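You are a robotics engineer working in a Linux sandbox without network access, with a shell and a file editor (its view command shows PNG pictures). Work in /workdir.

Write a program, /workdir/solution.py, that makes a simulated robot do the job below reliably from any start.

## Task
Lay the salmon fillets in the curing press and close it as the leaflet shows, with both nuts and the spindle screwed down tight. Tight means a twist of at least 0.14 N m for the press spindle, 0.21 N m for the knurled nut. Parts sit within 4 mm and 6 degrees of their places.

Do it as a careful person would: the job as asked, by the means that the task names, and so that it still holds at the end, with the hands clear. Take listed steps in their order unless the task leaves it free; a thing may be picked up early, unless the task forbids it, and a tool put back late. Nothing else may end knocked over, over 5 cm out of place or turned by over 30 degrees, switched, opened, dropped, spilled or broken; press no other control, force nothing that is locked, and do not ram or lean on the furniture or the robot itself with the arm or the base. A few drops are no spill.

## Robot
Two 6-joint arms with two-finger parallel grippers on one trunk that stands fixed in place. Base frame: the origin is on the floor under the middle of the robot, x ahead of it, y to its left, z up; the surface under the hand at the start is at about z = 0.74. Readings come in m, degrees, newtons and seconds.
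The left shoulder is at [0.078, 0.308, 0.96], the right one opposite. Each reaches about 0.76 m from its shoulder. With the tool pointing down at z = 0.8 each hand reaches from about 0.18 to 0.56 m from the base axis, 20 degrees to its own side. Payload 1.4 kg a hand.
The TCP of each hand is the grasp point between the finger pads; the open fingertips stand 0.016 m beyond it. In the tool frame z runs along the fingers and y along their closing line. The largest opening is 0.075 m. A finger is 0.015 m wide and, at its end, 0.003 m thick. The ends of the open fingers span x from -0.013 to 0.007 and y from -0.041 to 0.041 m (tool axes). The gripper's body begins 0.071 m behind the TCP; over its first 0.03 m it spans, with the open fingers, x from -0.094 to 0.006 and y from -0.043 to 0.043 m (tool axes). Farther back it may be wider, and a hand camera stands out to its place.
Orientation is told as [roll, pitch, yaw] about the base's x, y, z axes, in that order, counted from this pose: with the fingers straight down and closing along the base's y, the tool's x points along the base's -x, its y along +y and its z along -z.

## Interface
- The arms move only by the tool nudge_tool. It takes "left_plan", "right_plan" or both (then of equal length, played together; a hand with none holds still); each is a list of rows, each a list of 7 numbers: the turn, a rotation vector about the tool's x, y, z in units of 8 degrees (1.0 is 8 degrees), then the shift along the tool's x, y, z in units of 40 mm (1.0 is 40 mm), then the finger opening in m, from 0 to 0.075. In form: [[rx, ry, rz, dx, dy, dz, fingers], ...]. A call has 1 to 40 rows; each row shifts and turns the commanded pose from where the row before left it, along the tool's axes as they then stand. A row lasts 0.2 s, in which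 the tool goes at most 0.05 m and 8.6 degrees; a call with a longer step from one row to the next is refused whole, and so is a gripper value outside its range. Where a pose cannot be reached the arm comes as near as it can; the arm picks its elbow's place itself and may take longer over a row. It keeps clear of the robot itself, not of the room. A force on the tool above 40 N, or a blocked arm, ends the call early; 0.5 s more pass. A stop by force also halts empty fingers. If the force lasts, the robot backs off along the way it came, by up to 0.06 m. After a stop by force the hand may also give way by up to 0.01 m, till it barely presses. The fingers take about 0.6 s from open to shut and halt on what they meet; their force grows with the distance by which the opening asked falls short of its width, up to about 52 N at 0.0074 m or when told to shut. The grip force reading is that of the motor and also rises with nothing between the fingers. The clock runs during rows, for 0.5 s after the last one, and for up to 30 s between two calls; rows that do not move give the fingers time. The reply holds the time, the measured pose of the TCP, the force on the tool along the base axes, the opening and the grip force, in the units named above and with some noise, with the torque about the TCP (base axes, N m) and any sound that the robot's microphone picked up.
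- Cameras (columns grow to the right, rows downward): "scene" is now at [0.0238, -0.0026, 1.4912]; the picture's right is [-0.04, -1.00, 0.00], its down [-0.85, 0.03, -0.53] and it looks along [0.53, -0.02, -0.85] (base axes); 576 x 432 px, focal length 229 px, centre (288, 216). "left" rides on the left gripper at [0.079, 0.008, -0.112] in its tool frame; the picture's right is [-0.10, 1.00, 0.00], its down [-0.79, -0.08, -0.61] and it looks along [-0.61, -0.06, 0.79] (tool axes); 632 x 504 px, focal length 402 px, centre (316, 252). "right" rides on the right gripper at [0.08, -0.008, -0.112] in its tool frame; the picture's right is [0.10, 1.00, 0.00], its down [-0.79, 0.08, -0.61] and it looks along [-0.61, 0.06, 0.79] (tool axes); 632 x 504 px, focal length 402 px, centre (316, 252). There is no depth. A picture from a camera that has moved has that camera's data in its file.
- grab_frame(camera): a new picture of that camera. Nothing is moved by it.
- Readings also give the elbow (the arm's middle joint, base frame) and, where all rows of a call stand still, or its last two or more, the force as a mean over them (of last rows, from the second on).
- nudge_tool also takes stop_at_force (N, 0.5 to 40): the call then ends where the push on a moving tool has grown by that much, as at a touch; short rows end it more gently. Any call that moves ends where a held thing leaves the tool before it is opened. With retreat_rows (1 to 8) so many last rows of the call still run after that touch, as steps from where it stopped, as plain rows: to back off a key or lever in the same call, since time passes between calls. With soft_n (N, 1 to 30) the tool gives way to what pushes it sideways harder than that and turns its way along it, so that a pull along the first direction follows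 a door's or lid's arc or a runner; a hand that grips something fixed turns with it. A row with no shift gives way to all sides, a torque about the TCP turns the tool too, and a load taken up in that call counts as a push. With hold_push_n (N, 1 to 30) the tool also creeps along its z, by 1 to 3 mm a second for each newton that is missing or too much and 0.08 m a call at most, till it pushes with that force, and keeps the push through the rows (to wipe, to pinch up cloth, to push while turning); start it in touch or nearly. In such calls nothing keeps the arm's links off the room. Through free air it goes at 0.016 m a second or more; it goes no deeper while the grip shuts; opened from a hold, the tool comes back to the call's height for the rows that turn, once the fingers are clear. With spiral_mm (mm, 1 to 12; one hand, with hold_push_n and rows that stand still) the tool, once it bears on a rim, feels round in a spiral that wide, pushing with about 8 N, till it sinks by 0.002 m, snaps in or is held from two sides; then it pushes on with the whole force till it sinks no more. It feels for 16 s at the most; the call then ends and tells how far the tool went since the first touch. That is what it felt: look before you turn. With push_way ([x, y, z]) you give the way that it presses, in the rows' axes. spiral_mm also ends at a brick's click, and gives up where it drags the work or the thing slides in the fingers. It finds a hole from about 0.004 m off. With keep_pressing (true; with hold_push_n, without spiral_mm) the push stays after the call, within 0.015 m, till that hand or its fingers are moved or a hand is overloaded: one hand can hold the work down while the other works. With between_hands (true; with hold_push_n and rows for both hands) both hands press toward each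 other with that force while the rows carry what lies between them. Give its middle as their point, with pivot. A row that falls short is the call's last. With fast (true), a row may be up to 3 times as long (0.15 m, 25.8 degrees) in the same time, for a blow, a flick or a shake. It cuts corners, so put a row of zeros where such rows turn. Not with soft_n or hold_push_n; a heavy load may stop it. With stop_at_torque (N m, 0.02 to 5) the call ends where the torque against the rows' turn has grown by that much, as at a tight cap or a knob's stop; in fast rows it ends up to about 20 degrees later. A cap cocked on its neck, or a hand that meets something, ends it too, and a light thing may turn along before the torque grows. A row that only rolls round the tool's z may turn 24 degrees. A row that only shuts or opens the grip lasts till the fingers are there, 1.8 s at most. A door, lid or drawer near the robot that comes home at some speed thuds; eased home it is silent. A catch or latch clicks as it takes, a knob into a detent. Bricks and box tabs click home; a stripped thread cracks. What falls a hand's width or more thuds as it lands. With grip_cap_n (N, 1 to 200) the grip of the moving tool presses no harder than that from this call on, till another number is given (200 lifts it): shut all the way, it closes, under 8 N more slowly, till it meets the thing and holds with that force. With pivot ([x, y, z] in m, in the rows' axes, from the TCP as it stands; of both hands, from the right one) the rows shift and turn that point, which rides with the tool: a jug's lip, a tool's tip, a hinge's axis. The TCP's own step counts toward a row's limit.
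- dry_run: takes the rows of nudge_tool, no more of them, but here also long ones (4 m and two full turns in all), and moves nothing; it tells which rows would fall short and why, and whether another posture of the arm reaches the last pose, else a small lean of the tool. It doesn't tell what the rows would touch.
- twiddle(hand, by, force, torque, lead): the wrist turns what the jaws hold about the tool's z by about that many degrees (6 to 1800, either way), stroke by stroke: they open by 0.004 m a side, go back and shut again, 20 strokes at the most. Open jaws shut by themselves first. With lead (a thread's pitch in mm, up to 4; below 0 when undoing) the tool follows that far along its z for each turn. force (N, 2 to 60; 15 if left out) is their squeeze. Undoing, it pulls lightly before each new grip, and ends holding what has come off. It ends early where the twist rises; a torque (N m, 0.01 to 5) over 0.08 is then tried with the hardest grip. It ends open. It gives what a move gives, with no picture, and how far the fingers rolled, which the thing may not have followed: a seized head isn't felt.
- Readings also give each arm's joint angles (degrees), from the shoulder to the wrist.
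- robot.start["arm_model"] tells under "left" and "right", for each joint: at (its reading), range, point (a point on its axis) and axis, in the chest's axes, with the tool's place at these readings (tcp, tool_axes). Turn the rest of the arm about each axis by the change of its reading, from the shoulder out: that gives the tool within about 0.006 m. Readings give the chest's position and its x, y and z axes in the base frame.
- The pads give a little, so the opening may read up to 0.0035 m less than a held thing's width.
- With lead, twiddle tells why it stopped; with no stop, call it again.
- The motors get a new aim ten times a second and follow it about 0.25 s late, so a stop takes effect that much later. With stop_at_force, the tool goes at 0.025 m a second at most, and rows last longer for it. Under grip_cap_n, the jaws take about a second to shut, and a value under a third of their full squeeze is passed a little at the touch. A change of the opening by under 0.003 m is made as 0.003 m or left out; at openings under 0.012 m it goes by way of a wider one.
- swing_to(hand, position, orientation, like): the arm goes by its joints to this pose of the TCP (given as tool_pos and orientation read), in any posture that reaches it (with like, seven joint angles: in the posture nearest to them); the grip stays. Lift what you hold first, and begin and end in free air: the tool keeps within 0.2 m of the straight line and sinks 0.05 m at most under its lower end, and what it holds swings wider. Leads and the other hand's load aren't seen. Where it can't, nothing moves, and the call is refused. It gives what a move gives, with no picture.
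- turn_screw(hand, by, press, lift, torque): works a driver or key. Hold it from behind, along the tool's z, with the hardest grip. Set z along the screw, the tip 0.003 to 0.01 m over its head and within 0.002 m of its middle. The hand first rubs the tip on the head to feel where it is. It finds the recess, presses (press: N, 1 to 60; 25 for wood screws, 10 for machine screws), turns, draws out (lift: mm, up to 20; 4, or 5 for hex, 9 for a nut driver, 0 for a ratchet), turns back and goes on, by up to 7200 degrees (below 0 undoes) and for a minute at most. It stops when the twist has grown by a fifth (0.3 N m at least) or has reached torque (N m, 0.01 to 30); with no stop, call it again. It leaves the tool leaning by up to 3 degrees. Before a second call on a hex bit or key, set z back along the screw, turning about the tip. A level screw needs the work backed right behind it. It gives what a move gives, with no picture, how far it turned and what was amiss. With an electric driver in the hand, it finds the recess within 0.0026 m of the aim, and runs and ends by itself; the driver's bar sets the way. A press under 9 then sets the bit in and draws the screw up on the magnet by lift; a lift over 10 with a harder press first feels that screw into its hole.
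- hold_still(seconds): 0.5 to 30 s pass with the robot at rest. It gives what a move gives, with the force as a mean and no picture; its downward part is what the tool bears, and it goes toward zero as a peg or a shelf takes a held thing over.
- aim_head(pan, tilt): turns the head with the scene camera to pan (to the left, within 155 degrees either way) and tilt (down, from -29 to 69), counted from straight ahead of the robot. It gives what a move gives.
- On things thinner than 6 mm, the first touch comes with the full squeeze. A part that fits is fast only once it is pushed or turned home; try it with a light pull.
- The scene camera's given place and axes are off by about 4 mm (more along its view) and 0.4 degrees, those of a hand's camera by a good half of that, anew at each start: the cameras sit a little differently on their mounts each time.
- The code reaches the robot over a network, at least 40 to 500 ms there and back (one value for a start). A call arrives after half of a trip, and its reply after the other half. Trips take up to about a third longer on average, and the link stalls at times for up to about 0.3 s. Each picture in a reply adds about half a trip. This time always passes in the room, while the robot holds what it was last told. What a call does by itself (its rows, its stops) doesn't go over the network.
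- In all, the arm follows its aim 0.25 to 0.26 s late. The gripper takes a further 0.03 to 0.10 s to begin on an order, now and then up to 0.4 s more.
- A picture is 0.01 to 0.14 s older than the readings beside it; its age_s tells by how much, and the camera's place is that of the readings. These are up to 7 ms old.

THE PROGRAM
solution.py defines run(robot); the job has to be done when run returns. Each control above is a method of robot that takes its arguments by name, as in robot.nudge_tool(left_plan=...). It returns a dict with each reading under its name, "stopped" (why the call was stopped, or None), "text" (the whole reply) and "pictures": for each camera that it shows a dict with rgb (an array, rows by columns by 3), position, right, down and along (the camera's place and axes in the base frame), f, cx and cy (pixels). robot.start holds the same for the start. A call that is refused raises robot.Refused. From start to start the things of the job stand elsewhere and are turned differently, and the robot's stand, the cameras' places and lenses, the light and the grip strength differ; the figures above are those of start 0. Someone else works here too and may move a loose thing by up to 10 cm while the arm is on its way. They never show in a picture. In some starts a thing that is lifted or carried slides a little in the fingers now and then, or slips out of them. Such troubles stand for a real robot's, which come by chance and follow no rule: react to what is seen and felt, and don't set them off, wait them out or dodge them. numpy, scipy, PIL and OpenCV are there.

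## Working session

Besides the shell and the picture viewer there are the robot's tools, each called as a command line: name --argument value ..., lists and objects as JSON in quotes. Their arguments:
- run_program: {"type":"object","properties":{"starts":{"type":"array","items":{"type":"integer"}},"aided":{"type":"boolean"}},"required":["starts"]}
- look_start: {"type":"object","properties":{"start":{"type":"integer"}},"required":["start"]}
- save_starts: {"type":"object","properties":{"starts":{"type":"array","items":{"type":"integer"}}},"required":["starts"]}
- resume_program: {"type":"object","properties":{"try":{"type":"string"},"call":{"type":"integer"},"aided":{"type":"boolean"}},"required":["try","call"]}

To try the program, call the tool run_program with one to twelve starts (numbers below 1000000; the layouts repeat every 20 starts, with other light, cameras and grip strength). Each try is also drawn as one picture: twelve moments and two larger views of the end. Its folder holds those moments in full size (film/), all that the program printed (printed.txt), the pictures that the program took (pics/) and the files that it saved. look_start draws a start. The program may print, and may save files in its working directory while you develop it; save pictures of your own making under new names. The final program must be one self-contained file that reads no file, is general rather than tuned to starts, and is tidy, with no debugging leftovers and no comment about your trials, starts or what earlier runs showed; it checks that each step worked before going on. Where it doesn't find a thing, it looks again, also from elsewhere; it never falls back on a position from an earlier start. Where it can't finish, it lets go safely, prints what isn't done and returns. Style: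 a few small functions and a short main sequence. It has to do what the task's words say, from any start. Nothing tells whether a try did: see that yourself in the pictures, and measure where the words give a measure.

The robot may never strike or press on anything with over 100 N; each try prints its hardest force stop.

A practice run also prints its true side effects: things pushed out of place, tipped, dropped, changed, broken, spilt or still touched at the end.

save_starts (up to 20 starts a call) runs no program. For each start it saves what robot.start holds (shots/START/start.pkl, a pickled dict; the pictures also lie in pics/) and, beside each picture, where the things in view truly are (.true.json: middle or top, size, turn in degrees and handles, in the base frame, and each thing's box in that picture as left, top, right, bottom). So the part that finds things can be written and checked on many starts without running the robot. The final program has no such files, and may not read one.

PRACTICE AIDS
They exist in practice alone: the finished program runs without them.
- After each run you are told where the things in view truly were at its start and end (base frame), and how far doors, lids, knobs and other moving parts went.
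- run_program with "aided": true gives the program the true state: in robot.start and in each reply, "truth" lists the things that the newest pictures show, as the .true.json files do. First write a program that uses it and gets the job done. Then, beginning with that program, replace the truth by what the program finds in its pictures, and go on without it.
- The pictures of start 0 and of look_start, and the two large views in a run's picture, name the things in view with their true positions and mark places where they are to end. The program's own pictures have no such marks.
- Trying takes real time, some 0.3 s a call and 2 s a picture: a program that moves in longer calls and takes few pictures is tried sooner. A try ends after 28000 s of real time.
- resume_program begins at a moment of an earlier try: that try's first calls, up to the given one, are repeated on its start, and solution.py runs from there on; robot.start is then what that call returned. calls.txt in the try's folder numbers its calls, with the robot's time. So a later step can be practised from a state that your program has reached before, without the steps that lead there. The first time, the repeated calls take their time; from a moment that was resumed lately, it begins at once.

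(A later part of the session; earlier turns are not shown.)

```bash
cd /workdir && cat src/b_see.py src/c_arm.py | head -c 29000
```

```text
# ---------------------------------------------------------------- what is believed, and how surely

class Belief:
    """The joint covariance of everything that is estimated. Each node corrects itself by a slice of the state."""

    def __init__(self):
        self.nodes, self.cov = [], np.zeros((0, 0))

    def add(self, node, sigma):
        node.at = np.arange(len(sigma)) + len(self.cov)
        self.cov = np.pad(self.cov, (0, len(sigma)))
        self.nodes.append(node)
        self.loosen(node.at, sigma)

    def loosen(self, at, sigma, keep=0.):
        """Keeps only a share of what is known about these states."""
        self.cov[at] *= keep
        self.cov[:, at] *= keep
        self.cov[at, at] += (1 - keep ** 2) * np.square(sigma)

    def reset(self, node, sigma, axes=np.eye(3)):
        """Forgets what was known of a pose; its doubt is now sigma along these axes."""
        self.loosen(node.at, np.zeros(6))
        A = adjoint(frame(axes))
        self.cov[np.ix_(node.at, node.at)] = A @ np.diag(sigma ** 2) @ A.T

    def widen(self, node, sigma):
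        self.cov[node.at, node.at] += sigma ** 2

    def fuse(self, H, info, evidence):
        gain = self.cov @ H.T @ inv(np.eye(6) + info @ H @ self.cov @ H.T)
        step = gain @ evidence
        for node in self.nodes:
            node.correct(step[node.at])
        self.cov -= gain @ info @ H @ self.cov
        self.cov = (self.cov + self.cov.T) / 2


class Thing:
    """A part. Its place counts from its carrier: the hand that holds it, or the base once it is in the press."""

    def __init__(self, kind, place=shift(z=-1)):
        self.kind, self.place, self.carrier = kind, place, None

    @property
    def held(self):
        return isinstance(self.carrier, Chain)

    @property
    def pose(self):
        return self.carrier.pose @ self.place if self.carrier else self.place

    def sensitivity(self):
        return adjoint(self.pose)

    def correct(self, step):
        self.place = self.place @ twist(step)


class Head:
    """The scene camera."""
    SIGMA = spread((4, 4, 7), .4)

    def __init__(self, belief):
        self.name, self.error, self.told, self.white = 'scene', np.zeros(6), np.eye(4), None
        belief.add(self, self.SIGMA)

    @property
    def camera(self):
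        return self.told @ twist(self.error)

    def take_place(self, told):
        self.told = told

    def sensitivity(self):
        return adjoint(self.camera)

    def correct(self, step):
        self.error += step


# ---------------------------------------------------------------- pictures

# The share of an outline that lies on edges, the error of its pose, and what the picture tells of that error.
Fit = collections.namedtuple('Fit', 'share error info evidence')


def crowd(pixels):
    """How closely points lie together in a picture."""
    return np.exp(-(KDTree(pixels).query(pixels, 8)[0] / 5) ** 2).sum()


class Sight:
    """What the camera of an arm or of the head has in view."""

    def __init__(self, picture, owner):
        self.owner, self.f, self.centre = owner, picture['f'], np.array([picture['cx'], picture['cy']]) - .5
        self.free = np.pad(np.ones(np.array(picture['rgb'].shape[:2]) - 6, np.uint8), 3)

    def pixels(self, points):
        """Where points in the camera's frame show."""
        return points[..., :2] / np.maximum(points[..., 2:], .01) * self.f + self.centre

    def project(self, points):
        """Where points of the room show."""
        return self.pixels(apply(inv(self.owner.camera), points))

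    def sample(self, image, pixels):
        x, y = (np.clip(np.round(pixels[..., i]).astype(int), 0, image.shape[1 - i] - 1) for i in (0, 1))
        return image[y, x]

    def cover(self, points):
        """Masks a convex body, given in the camera's frame."""
        hull = cv2.convexHull(np.round(self.pixels(points)).astype(np.int32))
        cv2.fillConvexPoly(self.free, hull, 0)
        cv2.polylines(self.free, [hull], True, 0, 6)

    def visible(self, points, things):
        """Which points of the room are in plain view."""
        camera = self.owner.camera
        local = apply(inv(camera), points)
        k = np.flatnonzero((local[:, 2] > .03) & (self.sample(self.free, self.pixels(local)) > 0))
        for thing in things:
            if len(k):
                back = inv(thing.pose)
                k = k[~thing.kind.hides(apply(back, camera[:3, 3]), apply(back, points[k]))]
        return k

    def outline(self, thing, things):
        """The thing's edge points in view and their directions, in its own frame."""
        pose, rows = thing.pose, thing.kind.edges
        C = inv(self.owner.camera) @ pose
        points, along, n1, n2 = (rows[:, i:i + 3] for i in (0, 3, 6, 9))
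        rays = inv(C)[:3, 3] - points
        first, second = (rays * n1).sum(1) > 0, (rays * n2).sum(1) > 0
        out = np.where((first == second)[:, None], n1 + n2, np.cross(along, rays))
        out *= (np.sign((out * (n1 + n2)).sum(1)) / (norm(out, axis=1) + 1e-9))[:, None]
        points = points + out * rows[:, 13:]
        k = np.flatnonzero(np.where(rows[:, 12] > 0, first != second, first | second))
        cells = np.round(self.pixels(apply(C, points[k])) / 2.5).astype(int) @ [1, 9999]
        k = k[np.unique(cells, return_index=True)[1]]
        if thing.kind is SPINDLE:
            k = k[~thing.kind.hides(inv(C)[:3, 3], (points + .0042 * out - rays)[k])]
        k = k[self.visible(apply(pose, points[k]), [t for t in things if t is not thing or not rows[0, 12]])]
        return points[k], along[k]

    def trace(self, points, along, C):
        """Pixels, normals, and how the edges move along their normals as the thing shifts and turns."""
        local = apply(C, points)
        pixels = self.pixels(local)
        tangent = self.pixels(local + 1e-4 * along @ C[:3, :3].T) - pixels
        n = tangent[:, ::-1] * [1, -1] / (norm(tangent, axis=1, keepdims=True) + 1e-9)
        g = self.f / local[:, 2:] * np.c_[n, -(n * local[:, :2]).sum(1) / local[:, 2]] @ C[:3, :3]
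        return pixels, n, np.c_[g, np.cross(points, g)]

    def promise(self, thing, things):
        """What a picture from here would tell of the thing's pose."""
        points, along = self.outline(thing, things)
        J = self.trace(points, along, inv(self.owner.camera) @ thing.pose)[2]
        return J.T @ J * self.trust(thing, len(points))

    def trust(self, thing, count):
        """The weight of an outline point. Neighbours err alike, so many of them tell no more than a dozen."""
        blur = thing.kind.rough / 1000 * self.f / norm(thing.pose[:3, 3] - self.owner.camera[:3, 3])
        return 12 / max(count, 40) / (.1 + blur ** 2)


class View(Sight):
    """A picture."""

    def __init__(self, picture, owner):
        super().__init__(picture, owner)
        self.rgb, self.tints = picture['rgb'], None
        U, _, V = np.linalg.svd(np.c_[picture['right'], picture['down'], picture['along']])
        owner.take_place(frame(U @ V, picture['position']))
        smooth = cv2.GaussianBlur(self.rgb.astype(np.float32) + 25, (0, 0), .8)
        grey = smooth.mean(2, keepdims=True)
        self.image = grey + 2 * (smooth - grey)
        gx, gy = (cv2.Sobel(self.image, cv2.CV_32F, *o, scale=.125) / grey for o in ((1, 0), (0, 1)))
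        xx, xy, yy = (gx * gx).mean(2), (gx * gy).mean(2), (gy * gy).mean(2)
        size = np.sqrt(xx + yy) + 1e-6
        self.grain = np.dstack([xx - yy, 2 * xy]) / (size * (size + .03))[..., None]

    def blank(self, image, things):
        """The image with the hand and these things wiped out."""
        image = image * self.free
        for thing in things:
            local = apply(inv(self.owner.camera) @ thing.pose, skin_of(thing.kind.body, .02))
            if (local[:, 2] > .03).any():
                cv2.fillConvexPoly(image, cv2.convexHull(self.pixels(local[local[:, 2] > .03]).round().astype(np.int32)), 0)
        return image

    def edges(self, pixels, n, reach):
        """The offset along n to the likeliest edge, and its contrast."""
        d = np.arange(-reach - 1, reach + 1.01, .5)
        line = pixels[:, None] + n[:, None] * d[:, None]
        profile = sum(cv2.remap(self.image, (line + o * n[:, None, ::-1] * [1, -1]).astype(np.float32), None,
                                cv2.INTER_LINEAR, borderMode=cv2.BORDER_REPLICATE) for o in (-1, 0, 1))
        slope = np.sqrt(((profile[:, 2:] - profile[:, :-2]) ** 2).mean(2))
        peak = (slope[:, 1:-1] >= slope[:, 2:]) & (slope[:, 1:-1] > slope[:, :-2])
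        contrast = peak * slope[:, 1:-1] / profile[:, 2:-2].mean(2)
        i, j = np.arange(len(n)), (np.sqrt(contrast) * np.exp(-(d[2:-2] / reach) ** 2)).argmax(1)
        a, b, c = slope[i, j], slope[i, j + 1], slope[i, j + 2]
        offset = d[j + 2] + .25 * (a - c) / np.minimum(a - 2 * b + c, -1e-9) * peak[i, j]
        return offset, contrast[i, j] * self.sample(self.free, pixels)

    def slide(self, points, along, C, cov, reach):
        """Tries likely poses and shifts in the picture; gives the pixels where the outline lies best on edges."""
        grain = cv2.GaussianBlur(self.grain * self.free[..., None], (0, 0), .8 + reach / 40)
        grain = np.pad(grain, ((reach, reach), (reach, reach), (0, 0)))
        middle = self.pixels(apply(C, points)).mean(0)
        far = np.hypot(*np.ogrid[-reach:reach + 1, -reach:reach + 1]) / reach
        draws = np.random.default_rng(0).multivariate_normal(np.zeros(6), cov, min(reach, 40), check_valid='ignore')
        best = (-np.inf, None)
        for error in [np.zeros(6), *draws]:
            pixels, n, _ = self.trace(points, along, C @ twist(error))
            pixels += middle - pixels.mean(0)
            k = np.flatnonzero(self.sample(self.free, pixels))[::1 + len(n) // 150]
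            score = np.zeros(far.shape)
            for (x, y), (a, b) in zip(np.round(pixels[k]).astype(int), n[k]):
                score += grain[y:y + 2 * reach + 1, x:x + 2 * reach + 1] @ np.float32([a * a - b * b, 2 * a * b])
            score = score / (len(k) + 1) - .06 * far ** 2
            if score.max() > best[0]:
                best = score.max(), pixels + np.unravel_index(score.argmax(), score.shape)[::-1] - reach
        return best[1]

    def refine(self, points, along, C, prior, error, reaches):
        """Draws the outline onto the nearest edges. Lines of it that fall together count only once."""
        for reach in reaches:
            pixels, n, J = self.trace(points, along, C @ twist(error))
            offset, contrast = self.edges(pixels, n, reach)
            weight = np.minimum(contrast / .06, 1) ** 2 / (1 + (offset / (.4 * reach)) ** 2) ** 2
            info = J.T @ (J * weight[:, None])
            evidence = J.T @ (weight * offset) + info @ error
            error = solve(info + prior, evidence)
        alone = min(1, crowd(self.pixels(apply(C, points))) / crowd(pixels))
        return Fit(alone * np.mean(np.minimum(contrast / .03, 1) ** 2 * (abs(offset) < 1.2)), error, info, evidence)

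    def fit(self, points, along, C, cov):
        """Fits an outline whose pose C is off by cov, from where it is and from where it slides to."""
        prior, error = inv(cov), np.zeros(6)
        J = self.trace(points, along, C)[2]
        doubt = np.sqrt(((J @ cov) * J).sum(1).max())
        reaches = (8, 8, 6, 5, 4, 3, 3, 2, 2)[0 if doubt > 8 else 3 if doubt > 3 else 5:]
        fits = [self.refine(points, along, C, prior, error, reaches)]
        if doubt > 1.2 and fits[0].share < .93:
            goal = self.slide(points, along, C, cov, int(min(3 * doubt + 2, 90)))
            for _ in range(3):
                pixels, n, J = self.trace(points, along, C @ twist(error))
                error = error + solve(J.T @ J + prior, J.T @ ((goal - pixels) * n).sum(1) - prior @ error)
            fits.append(self.refine(points, along, C, prior, error, reaches))
        return max(fits, key=lambda fit: fit.share - .003 * fit.error @ prior @ fit.error)


# ---------------------------------------------------------------- the arms

JOINT_RANGE = np.array([[-148, -88, 2, -88, 2, -118.], [66, 118, 154, 88, 178, 118.]])
MOUNTS = {'left': twist([.08, .0089, -.1116, -.4961, -.5473, 1.6017]),
          'right': twist([.0798, -.0078, -.1115, -.5331, -.4835, 1.4154])}
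OPEN = .075
FINGER_Z = np.array([16, 12, 6, 0, -8, -20, -32, -44, -56, -71.])
FINGER_THICK = np.array([2.75, 3.5, 4.5, 5.6, 6.9, 11.2, 16.3, 21.2, 25.8, 30])
FINGER_BACK = np.array([-3, -7.6, -13.4, -18.5, -25.5, -36.3, -47.5, -58, -72, -92])
HAND = [skin_of(piece.size, 1) for piece in (slab(104, 100, -240, -62, '', x=-44), slab(95, 36, -130, -95, '', x=47))]


def finger(width, side):
    """The four corners of each section of a finger, in the tool's frame."""
    inner = .15 + np.maximum(0, -FINGER_Z) * .065
    corners = ((6.8, FINGER_THICK), (6.8, inner), (FINGER_BACK, inner), (FINGER_BACK, .7 * inner + .3 * FINGER_THICK))
    return np.stack([np.c_[x + 0 * y, side * (y + 500 * width), FINGER_Z] for x, y in corners], 1) / 1000


class Chain:
    """An arm's kinematics, with the errors between what its motors read and where its hand is:
    joint offsets, sag under its weight, a shift and turn of the whole arm, and a rest that fades as it moves."""
    REST = spread(.7, .17)
    SIGMA = np.r_[np.radians([.7, .7, .7, 3, 3, 3]), np.radians([.1, .15, .7, 1]), spread(9, .6), REST]

    def __init__(self, name, belief):
        belief.add(self, self.SIGMA)
        self.belief, self.name, self.side, self.white = belief, name, 1 if name == 'left' else -1, None
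        self.error, self.mount = np.zeros(len(self.SIGMA)), MOUNTS[name]
        self.shoulder = np.array([.06, .3 * self.side, .96])
        self.q, self.width = np.zeros(6), OPEN

    def links(self, q):
        s = self.side
        steps = (shift(*self.shoulder) @ spin('z', -s * q[0]), shift(.02) @ spin('y', q[1]),
                 shift(z=.264) @ spin('y', q[2] - 90), shift(.245, 0, .06) @ spin('y', q[3] - 90),
                 shift(z=-.074) @ spin('x', s * (q[4] - 90)), spin('z', s * q[5]), shift(-.044, 0, -.1663) @ DOWNWARD)
        return np.array(list(itertools.accumulate(steps, np.matmul)))

    def axes(self, links):
        """Each joint's motion as a twist about the origin, in columns."""
        a = links[range(6), :3, [2, 1, 1, 1, 0, 2]] * np.array([-1, 1, 1, 1, 1, 1])[:, None]
        a[[0, 4, 5]] *= self.side
        return np.c_[np.cross(links[:6, :3, 3], a), a].T

    def solve(self, T):
        """The joint angles that read as T, and the reach to spare."""
        wrist = apply(T, [-.044, 0, -.1663]) - self.shoulder
        azimuth = heading(wrist)
        M = spin('z', -azimuth) @ T @ DOWNWARD
        pitch, yaw, roll = np.arctan2(M[0, 2], M[2, 2]), -np.arcsin(M[1, 2]), np.arctan2(M[1, 0], M[1, 1])
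        out, up = norm(wrist[:2]) - .02 + .074 * np.sin(pitch), wrist[2] + .074 * np.cos(pitch)
        upper, fore, span = .264, np.hypot(.245, .06), np.hypot(out, up)
        bend = np.arccos(np.clip((span ** 2 - upper ** 2 - fore ** 2) / (2 * upper * fore), -1, 1))
        q1 = np.arctan2(out, up) - np.arctan2(fore * np.sin(bend), upper + fore * np.cos(bend))
        q2 = bend + np.arctan2(.06, .245)
        q = np.degrees([0, q1, q2, pitch + np.pi - q1 - q2, np.pi / 2 + self.side * yaw, self.side * roll])
        q[0] = -self.side * azimuth
        return q, upper + fore - span

    def weight(self, q):
        """The torque of the arm's weight on the shoulder, elbow and first two wrist joints."""
        links = self.links(q)
        p = links[:, :3, 3]
        centres = np.array([(p[1] + p[2]) / 2, (p[2] + p[3]) / 2, (p[3] + p[4]) / 2, p[4] * .55 + p[6] * .45])
        forces = np.outer([1.3, 1, .45, 1.1], -9.8 * UP)
        loads = np.cumsum(np.c_[forces, np.cross(centres, forces)][::-1], 0)[::-1]
        return (self.axes(links)[:, 1:5].T * loads).sum(1)

    def slack(self, q):
        return np.degrees(self.error[:6] + np.r_[0, self.error[6:10] * self.weight(q), 0])

    def stance(self):
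        return shift(*self.shoulder) @ twist(self.error[10:16]) @ shift(*-self.shoulder)

    def true_pose(self, q):
        return self.stance() @ self.links(q + self.slack(q))[6] @ twist(self.error[16:])

    def joints(self, T):
        """The readings at which the tool truly is at T, or None if it cannot get there."""
        q, spare = self.solve(inv(self.stance()) @ T @ twist(-self.error[16:]))
        if spare < .002:
            return None
        q = q - self.slack(q - np.degrees(self.error[:6]))
        return q if q[2] > 22 and (q > JOINT_RANGE[0] + 2).all() and (q < JOINT_RANGE[1] - 2).all() else None

    @property
    def tool(self):
        return self.true_pose(self.q)

    pose = tool

    @property
    def camera(self):
        return self.tool @ self.mount

    def take_place(self, told):
        self.q = self.solve(told @ inv(MOUNTS[self.name]))[0]

    def sensitivity(self):
        axes = self.axes(self.links(self.q + self.slack(self.q)))
        return np.c_[axes, axes[:, 1:5] * self.weight(self.q), adjoint(shift(*self.shoulder)), adjoint(self.tool)]

    def correct(self, step):
        self.error += step

    def mask_hand(self, view):
        bodies = [np.vstack(pair) for side in ENDS for f in [finger(self.width, side)] for pair in zip(f, f[1:])]
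        if view.owner is self:
            half = max(.046, self.width / 2 + .03)
            bodies.append([(.006, side * half, z) for side in ENDS for z in (-.0615, -.13)])
        else:
            bodies += HAND
        for body in bodies:
            points = apply(inv(view.owner.camera) @ self.tool, body)
            if points[:, 2].min() > .015:
                view.cover(points)

    def find_mount(self, view):
        """Where the camera truly sits, from the open fingers in its picture."""
        lines = [line for side in ENDS for f in [finger(OPEN, side)] for line in (f[:-1, 0], f[1:-2, 2], f[0, :2])]
        points = np.array([a + (b - a) * t for line in lines for a, b in zip(line, line[1:]) for t in np.arange(.06, 1, .125)])
        along = np.repeat([(b - a) / norm(b - a) for line in lines for a, b in zip(line, line[1:])], 8, 0)
        C = inv(MOUNTS[self.name])
        k = view.pixels(apply(C, points))[:, 1] < 365
        A = adjoint(MOUNTS[self.name])
        fit = view.fit(points[k], along[k], C, A @ np.diag(spread(2.2, .1) ** 2) @ A.T)
        self.mount = inv(C @ twist(fit.error))
        return fit.share
```

```bash
cd /workdir && cat src/d_world.py src/e_move.py
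```

```text
# ---------------------------------------------------------------- finding and following the parts

# Mean and spread of log(R/G), log(B/G) and log(G), counted from the table's grey.
COLOURS = {
    'table': ((0, -.01, -.1), (.03, .05, .3)), 'wood': ((.19, -.34, 0), (.05, .09, .35)),
    'blue': ((-.27, .6, -.5), (.15, .25, .5)), 'white': ((.015, -.07, .38), (.04, .05, .16)),
    'salmon': ((.7, -.78, -.35), (.2, .22, .4)), 'yellow': ((.1, -.8, .25), (.06, .25, .22)),
    'green': ((-.14, -.63, .2), (.09, .2, .45)), 'linen': ((.06, -.16, .15), (.04, .05, .17)),
    'red': ((.95, -.1, -.8), (.3, .2, .5)), 'black': ((0, -.05, -1.4), (.1, .12, .45)),
    'brass': ((.3, -1.05, -.35), (.12, .3, .45)), 'steel': ((.05, -.11, -.35), (.04, .07, .3))}
SLOPES = np.array([(s * np.cos(a), s * np.sin(a)) for s in np.arange(0, .45, .03) for a in np.arange(24) * np.pi / 12])


class World:
    """The parts as far as they are known, and a grid of places on the table."""

    def __init__(self):
        self.belief, self.things, self.rim = Belief(), [], None
        self.grid = np.array([(x, y, TABLE) for x in np.arange(.2, .92, .004) for y in np.arange(-.7, .7, .004)])

    def of(self, kind):
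        return [thing for thing in self.things if thing.kind is kind]

    def add(self, kind):
        thing = Thing(kind)
        self.belief.add(thing, np.ones(6))
        return thing

    def forget(self, thing):
        self.things = [other for other in self.things if other is not thing]

    def find_table(self, view):
        """Cuts the grid down to the table's top."""
        grey = view.sample(self.tint(view, 'table'), view.project(self.grid)) > .5
        grey = cv2.erode(grey.reshape(len(np.unique(self.grid[:, 0])), -1).astype(np.uint8), np.ones((3, 3)))
        _, labels, stats, _ = cv2.connectedComponentsWithStats(grey)
        large = 1 + np.flatnonzero(stats[1:, cv2.CC_STAT_AREA] > .1 * stats[1:, cv2.CC_STAT_AREA].max())
        box = cv2.boxPoints(cv2.minAreaRect(cv2.findNonZero(np.isin(labels, large).astype(np.uint8))))
        self.grid = self.grid[cv2.fillConvexPoly(0 * grey, box.round().astype(np.int32), 1).ravel() > 0]
        self.rim = cv2.convexHull(np.float32(self.grid[:, :2]))

    def ground(self, points, without=None):
        """The height of whatever lies topmost at these places."""
        z = np.full(len(points), TABLE)
        for thing in self.things:
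            if thing is not without and not thing.held and thing.kind.bears and lean(thing.pose) < 5:
                local = apply(inv(thing.pose), points)
                for x, y, a, b, _, _, top in thing.kind.solids[thing.kind.solids[:, 2:4].min(1) > .015]:
                    inside = (abs(local[:, 0] - x) < a) & (abs(local[:, 1] - y) < b)
                    z[inside] = np.maximum(z[inside], thing.pose[2, 3] + top)
        return z

    def rested(self, thing, T):
        """The pose that the thing takes when it is let down at T, and whether the ground there is uneven."""
        if lean(T) > 45 or thing.kind.radius > .08:
            return T, False
        foot = apply(level(T, 0), skin_of(thing.kind.body * [1, 1, 1, 1, 1, 0, 0], .003))
        ground = self.ground(foot, thing)
        heights = (ground - SLOPES @ (foot - T[:3, 3])[:, :2].T).max(1)
        best = np.argmin(heights + .002 * norm(SLOPES, axis=1))
        tipped = twist([0, 0, 0, SLOPES[best, 1], -SLOPES[best, 0], 0])
        return shift(T[0, 3], T[1, 3], heights[best]) @ tipped @ spin('z', heading(T[:3, 0])), np.ptp(ground) > .003

    def lay(self, thing, T, mm, degrees):
        """Takes the thing to be lying at about T."""
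        pose, uneven = self.rested(thing, T)
        z, tilt = (1.5, 6) if uneven else (1, 2) if lean(T) > 45 else (.5 if pose[2, 3] > TABLE + .002 else .2, .25)
        self.hand_over(thing, None, pose, spread((mm, mm, z), (tilt, tilt, degrees)))
        if thing.kind is SPINDLE:
            self.belief.cov[thing.at[5], thing.at[5]] = .1

    def hand_over(self, thing, carrier, pose, sigma):
        """The thing is now at this pose, give or take sigma along the room's axes, and moves with the carrier."""
        thing.place, thing.carrier = inv(carrier.pose) @ pose if carrier else pose, carrier
        self.belief.reset(thing, sigma, pose[:3, :3].T)

    def attach(self, thing, arm, site):
        """The thing is now between the fingers, which draw the site to their middle and square it up."""
        held = inv(arm.tool) @ thing.pose @ site
        turn = np.cross(held[:3, 1], [0, 1, 0])
        held = shift(held[0, 3], 0, held[2, 3]) @ twist([0, 0, 0, *turn]) @ frame(held[:3, :3])
        self.hand_over(thing, arm, arm.tool @ held @ inv(site), spread(.5, .6))
        self.unsettle(thing, 1 + 15 * norm(turn), 1.5)

    def unrest(self, thing, mm, degrees):
        """The covariance of a slide and turn: about the pads if the thing is held, else on its ground."""
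        if thing.held:
            A = adjoint(inv(thing.place) @ shift(z=.008))
            sigma = spread((mm, mm / 4, mm), (degrees / 4, degrees, degrees / 4))
        else:
            A, tip = adjoint(frame(thing.pose[:3, :3].T)), .4 * (thing.kind in SITES and thing.pose[2, 3] > TABLE + .002)
            sigma = spread((mm, mm, mm * tip), np.array([tip, tip, 1]) * degrees / max(1, thing.kind.radius / .06))
        return A @ np.diag(sigma ** 2) @ A.T

    def unsettle(self, thing, mm, degrees):
        self.belief.cov[np.ix_(thing.at, thing.at)] += self.unrest(thing, mm, degrees)

    def coupling(self, observer, thing):
        """How the thing's pose, counted from a camera's bearer or from another thing, depends on the state."""
        H = np.zeros((6, len(self.belief.cov)))
        A = adjoint(inv(thing.pose))
        H[:, thing.at] = np.eye(6)
        H[:, observer.at] -= A @ observer.sensitivity()
        if thing.carrier:
            H[:, thing.carrier.at] += A @ thing.carrier.sensitivity()
        return H

    def tint(self, view, colour):
        """Each pixel's likelihood of having that colour."""
        if view.tints is None:
            shade = np.log(cv2.GaussianBlur(view.rgb, (0, 0), .5).astype(np.float32) + 8)
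            shade = shade @ np.float32([[1, 0, 0], [-1, -1, 1], [0, 1, 0]])
            bare = self.grid[::23][(abs(self.grid[::23, :2] - [.56, 0]) < [.24, .45]).all(1)]
            bare = bare[view.visible(bare, self.things)]
            if view.owner.white is None or len(bare) > 250:
                view.owner.white = np.median(view.sample(shade, view.project(bare)), 0)
            odds = {name: (1 + (((shade - view.owner.white - np.float32(mean)) / np.float32(sd)) ** 2).sum(2) / 6) ** -5
                    for name, (mean, sd) in COLOURS.items()}
            total = sum(odds.values()) + .003
            view.tints = {name: p / total for name, p in odds.items()}
        return sum(view.tints[name] for name in colour.split())

    def hue(self, view, thing):
        """How much of the thing's colour the picture has where the thing should show."""
        points = apply(thing.pose, thing.kind.core)
        points = points[view.visible(points, [other for other in self.things if other is not thing])]
        return view.sample(self.tint(view, thing.kind.colour), view.project(points)).mean() if len(points) > 15 else .3

    def match(self, view, thing, outline, doubt=0):
        """Fits the thing's outline in the view. Gives how well it fits and the update called for,
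        which is no surer than the model is true, least of all along the line of sight."""
        H, C = self.coupling(view.owner, thing), inv(view.owner.camera) @ thing.pose
        fit = view.fit(*outline, C, H @ self.belief.cov @ H.T + np.diag(spread(.1, .05) ** 2) + doubt)
        ray = np.r_[inv(C)[:3, 3] / norm(C[:3, 3]), 0, 0, 0]
        floor = (thing.kind.rough / 1500) ** 2 * (np.diag(np.repeat([1, thing.kind.radius ** -2], 3)) + 36 * np.outer(ray, ray))
        weight = inv(np.eye(6) / view.trust(thing, len(outline[0])) + fit.info @ floor)
        return fit.share, (H, weight @ fit.info, weight @ fit.evidence)

    def measure(self, view, thing, least=.55):
        """Updates the belief from the thing's outline. Gives how well that fits, or None if it is hidden.
        The thing is taken to have slid only where that fits clearly better."""
        outline = view.outline(thing, self.things)
        count, slid = len(outline[0]), (0, 0)
        if count < 10:
            return None
        share, update = self.match(view, thing, outline)
        slides = {(3, 6): True, (7, 18): thing.held or thing.kind is BASE, (20, 8): thing.kind is BEAM,
                  (25, 40): thing.kind is BASE and share < .45}
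        for slide in (slide for slide, likely in slides.items() if likely and count > 40):
            needed = max(share + .03 + thing.kind.rough / 8 + 1 / count ** .5, .62)
            if needed < .95 and (other := self.match(view, thing, outline, self.unrest(thing, *slide)))[0] > needed:
                (share, update), slid = other, slide
        if share > least:
            self.unsettle(thing, *slid)
            self.belief.fuse(*update)
        return share

    def review(self, view):
        """Measures the things in view, the plainest first. Gives how well each fits."""
        counts = {thing: len(view.outline(thing, self.things)[0]) / thing.kind.rough ** .5 for thing in self.things}
        shares = {thing: self.measure(view, thing) for thing in sorted(counts, key=counts.get)[::-1] if counts[thing]}
        return {thing: share for thing, share in shares.items() if share is not None}

    def places(self, view, thing, near):
        """Poses at which the picture has the thing's colour and not round it, best first."""
        kind = thing.kind
        grid = self.grid if near is None else self.grid[norm(self.grid[:, :2] - near[:2], axis=1) < .14]
        grid = np.c_[grid[:, :2], self.ground(grid, thing)][::1 + 2 * (kind.radius > .08)]
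        tint = view.blank(self.tint(view, kind.colour), [
            t for t in self.things if t is not thing and (t.kind.colour in kind.colour or t.kind is LEAFLET)])
        x, y, a, b, r, z0, z1 = kind.body
        z, gap = (z0 + z1) / 2, .005 + .4 * (z1 - z0)
        ring = skin_of((x, y, a + gap, b + gap, r + gap, z, z), a / 3)
        ring = np.unique(ring[kind.distance(ring) > .9 * gap], axis=0)
        found, stances = [], kind.stances()
        for T in stances:
            def seen(spots, points):
                return view.sample(tint, view.project(spots[:, None] + apply(T, points))).mean(1)
            spots = grid[seen(grid, kind.core[:6]) > .15]
            score = seen(spots, kind.core) - seen(spots, ring)
            for _ in range(1 + 6 // len(stances)):
                if score.max(initial=0) > .12:
                    spot = spots[score.argmax()]
                    found.append((score.max(), shift(*spot) @ T))
                    score[norm(spots - spot, axis=1) < .012] = 0
        found.sort(key=lambda item: -item[0])
        return [item for item in found if item[0] > .5 * found[0][0]][:26 if kind is SPINDLE else 7]

    def find(self, view, thing, near=None):
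        """Searches the picture for the thing, anywhere or near a place."""
        before, trials = (thing.place, self.belief.cov.copy()), []
        least = .4 if isinstance(view.owner, Head) else .68
        for score, T in self.places(view, thing, near):
            self.lay(thing, T, 4, 5)
            outline = view.outline(thing, self.things)
            share, update = self.match(view, thing, outline) if len(outline[0]) >= 10 else (0, None)
            if share > least and score + 1.5 * share > 1.2:
                trials.append(((score + 1.5 * share - 1) * len(outline[0]) ** .5, T, update))
        if not trials:
            thing.place, self.belief.cov = before
            return False
        _, T, update = max(trials, key=lambda trial: trial[0])
        self.lay(thing, T, 30, 10)
        self.belief.fuse(*update)
        self.unsettle(thing, 700 * norm(T[:3, 3] - view.owner.camera[:3, 3]) / view.f, 2)
        self.things += [thing] * (thing not in self.things)
        return True


# ---------------------------------------------------------------- moving the arms

class Arm(Chain):
    """An arm that goes to true poses. Its joints stick, so the aim leads each moving joint by its play.
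    Rows give only changes, so where the aim stands is learnt from where the arm comes to rest."""
    PLAY = np.array([.06, .26, .15, .55, .48, .46])
    LARGE = np.array([1, 1, 1, 0, 0, 0])

    def __init__(self, robot, name, belief):
        super().__init__(name, belief)
        self.robot, self.opening, self.other, self.ahead = robot, OPEN, None, []
        self.load = self.grip = self.origin = None
        self.home = hand_pose((.22, .48 * self.side, 1.03), 48 * self.side, 10)
        self.sample = robot.start['pictures'][name]
        self.read(robot.start)
        self.aim, self.gain, self.touching = self.q, 1, False

    @property
    def holding(self):
        return self.width > .4 * self.grip.width

    def read(self, reply):
        R = Rotation.from_euler('xyz', reply[f'{self.name}_orientation'], degrees=True).as_matrix()
        self.q = self.solve(frame(R, reply[f'{self.name}_tool_pos']) @ DOWNWARD)[0]
        self.width = reply[f'{self.name}_width']
        self.force, self.torque = (np.array(reply[f'{self.name}_{key}']) for key in ('force', 'wrist_torque'))

    def rows(self, aims):
        poses = [self.links(q)[6] for q in (self.aim, *aims)]
        for A, B in zip(poses, poses[1:]):
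            x = untwist(inv(A) @ B)
            steps = [A, *between(A, B, 1 + int(max(norm(x[:3]) / .048, np.degrees(norm(x[3:])) / 8.4)))]
            for x in (untwist(inv(a) @ b) for a, b in zip(steps, steps[1:])):
                yield np.r_[np.degrees(x[3:]) / 8, x[:3] / .04, self.opening].tolist()

    def send(self, aims, **options):
        """Plays joint aims as rows. Gives why they were stopped, if they were."""
        before, rows = self.q, list(self.rows(aims))
        for first in range(0, len(rows), 40):
            try:
                reply = self.robot.nudge_tool(**{f'{self.name}_plan': rows[first:first + 40]}, **options)
            except self.robot.Refused as refusal:
                reply = dict(self.robot.hold_still(seconds=.5), stopped=str(refusal))
            if stopped := reply['stopped'] or 'short by' in reply['text'] and 'a row fell short':
                break
        self.read(reply)
        self.aim, self.gain = (self.q, 1) if stopped else (aims[-1], self.gain)
        keep = np.exp(-norm(self.q - before) / 40)
        self.error[16:] *= keep
        self.belief.loosen(self.at[16:], self.REST, keep)
        return stopped

    def paced(self, path, step, degrees):
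        """Joint aims from here along a path, a step or so many degrees apart."""
        fine, cost = [self.q], [0]
        for goal in path:
            for q in np.linspace(fine[-1], goal, 2 + int(abs(goal - fine[-1]).max() / 3))[1:]:
                x = untwist(inv(self.links(fine[-1])[6]) @ self.links(q)[6])
                cost.append(cost[-1] + max(norm(x[:3]) / step, np.degrees(norm(x[3:])) / degrees, 1e-6))
                fine.append(q)
        marks = np.linspace(0, cost[-1], int(cost[-1]) + 2)[1:]
        aims, lead, last = [], np.zeros(6), self.q
        for q in np.transpose([np.interp(marks, cost, column) for column in np.transpose(fine)]):
            moved = abs(q - last) > .05
            lead, last = np.where(moved, np.sign(q - last) * self.PLAY, lead), np.where(moved, q, last)
            aims.append(q + lead)
        return aims

    def follow(self, path, step, touch=False, rest=3, degrees=7, **options):
        """Goes along a path of joint angles and comes to rest, in free air or in touch with something,
        which bends the arm."""
        aims = self.paced(path, step, degrees)
        stopped = self.send(aims + aims[-1:] * rest, **options)
        if touch or self.touching:
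            self.belief.cov[self.at[16:], self.at[16:]] += (1.5 * self.REST) ** 2
        self.touching = touch
        if stopped:
            raise Trouble(f'the {self.name} arm was stopped: {stopped}')
        if rest and not touch:
            lag = path[-1] - self.q
            self.aim = self.aim - lag + (1 - self.gain) * np.clip(lag, -self.PLAY - .2, self.PLAY + .2)
            self.gain = max(.15, self.gain / (1 + self.gain))

    def travel(self, legs, opening):
        """Follows the legs of a route; the fingers take their new opening once the first is done."""
        for path, step in legs:
            if path:
                self.follow(path, step, rest=3 * (path[-1] is legs[-1][0][-1]))
            self.opening = opening

    def line(self, *goals):
        """The joint angles along straight lines through these poses."""
        path = [self.joints(T) for A, B in zip((self.tool, *goals), goals) for x in [untwist(inv(A) @ B)]
                for T in between(A, B, 1 + int(max(norm(x[:3]) / .01, norm(x[3:]) / .1)))]
        if path[-1] is None:
            raise Trouble(f'the {self.name} arm cannot reach that far')
        return [q for q in path if q is not None]

    def glide(self, goal, step=.01, touch=False):
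        self.follow(self.line(goal), step, touch)

    def slope(self, points):
        """How points of the hand move with the joints (m per degree), in rows of three."""
        axes = np.radians(self.sensitivity()[:, :6].T)
        return np.vstack([(axes[:, :3] + np.cross(axes[:, 3:], p)).T for p in apply(self.tool, points)])

    def creep(self, point, moves):
        """Shifts a point of the hand, in touch, through small offsets with the large joints alone, which stick least."""
        steps = np.linalg.pinv(self.slope([point]) * self.LARGE, 1e-3)
        self.follow([self.q + steps @ move for move in moves], .003, True)

    def miss(self, goal, points):
        """How far points of the hand are from where they are with the tool at the goal; height counts half."""
        return (apply(goal, points) - apply(self.tool, points)) * [1, 1, .5]

    def trim(self, goal, points, within):
        """Works the miss off by small steps, with the wrist only while the hand's bearing is wrong."""
        for tries in range(4):
            miss, J = self.miss(goal, points), self.slope(points) * np.tile([1, 1, .5], len(points))[:, None]
            large, whole = (solve(K.T @ K + 1e-8 * np.eye(6), K.T @ miss.ravel()) for K in (J * self.LARGE, J))
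            left = norm(miss - (J @ large).reshape(-1, 3), axis=1).max()
            if left > within * (1 + .5 * tries) and tries < 3:
                self.follow(self.line(goal) if abs(whole).max() > 2 else [self.q + whole], .01)
            elif norm((J @ large).reshape(-1, 3).mean(0)) > within * (.9 + .15 * tries):
                self.follow([self.q + large], .01)
            else:
                return

    def jaws(self, opening, **options):
        self.opening = float(min(opening, OPEN))
        self.send([self.aim] * 2, **options)

    def let_go(self, opening):
        """Opens; in touch the aim is first taken back to where the arm is, so that it does not spring."""
        if self.touching:
            self.send([self.q] * 2)
        self.jaws(opening)

    def view(self):
        view = View(self.robot.grab_frame(camera=self.name)['pictures'][self.name], self)
        self.mask_hand(view)
        self.other.mask_hand(view)
        return view
```

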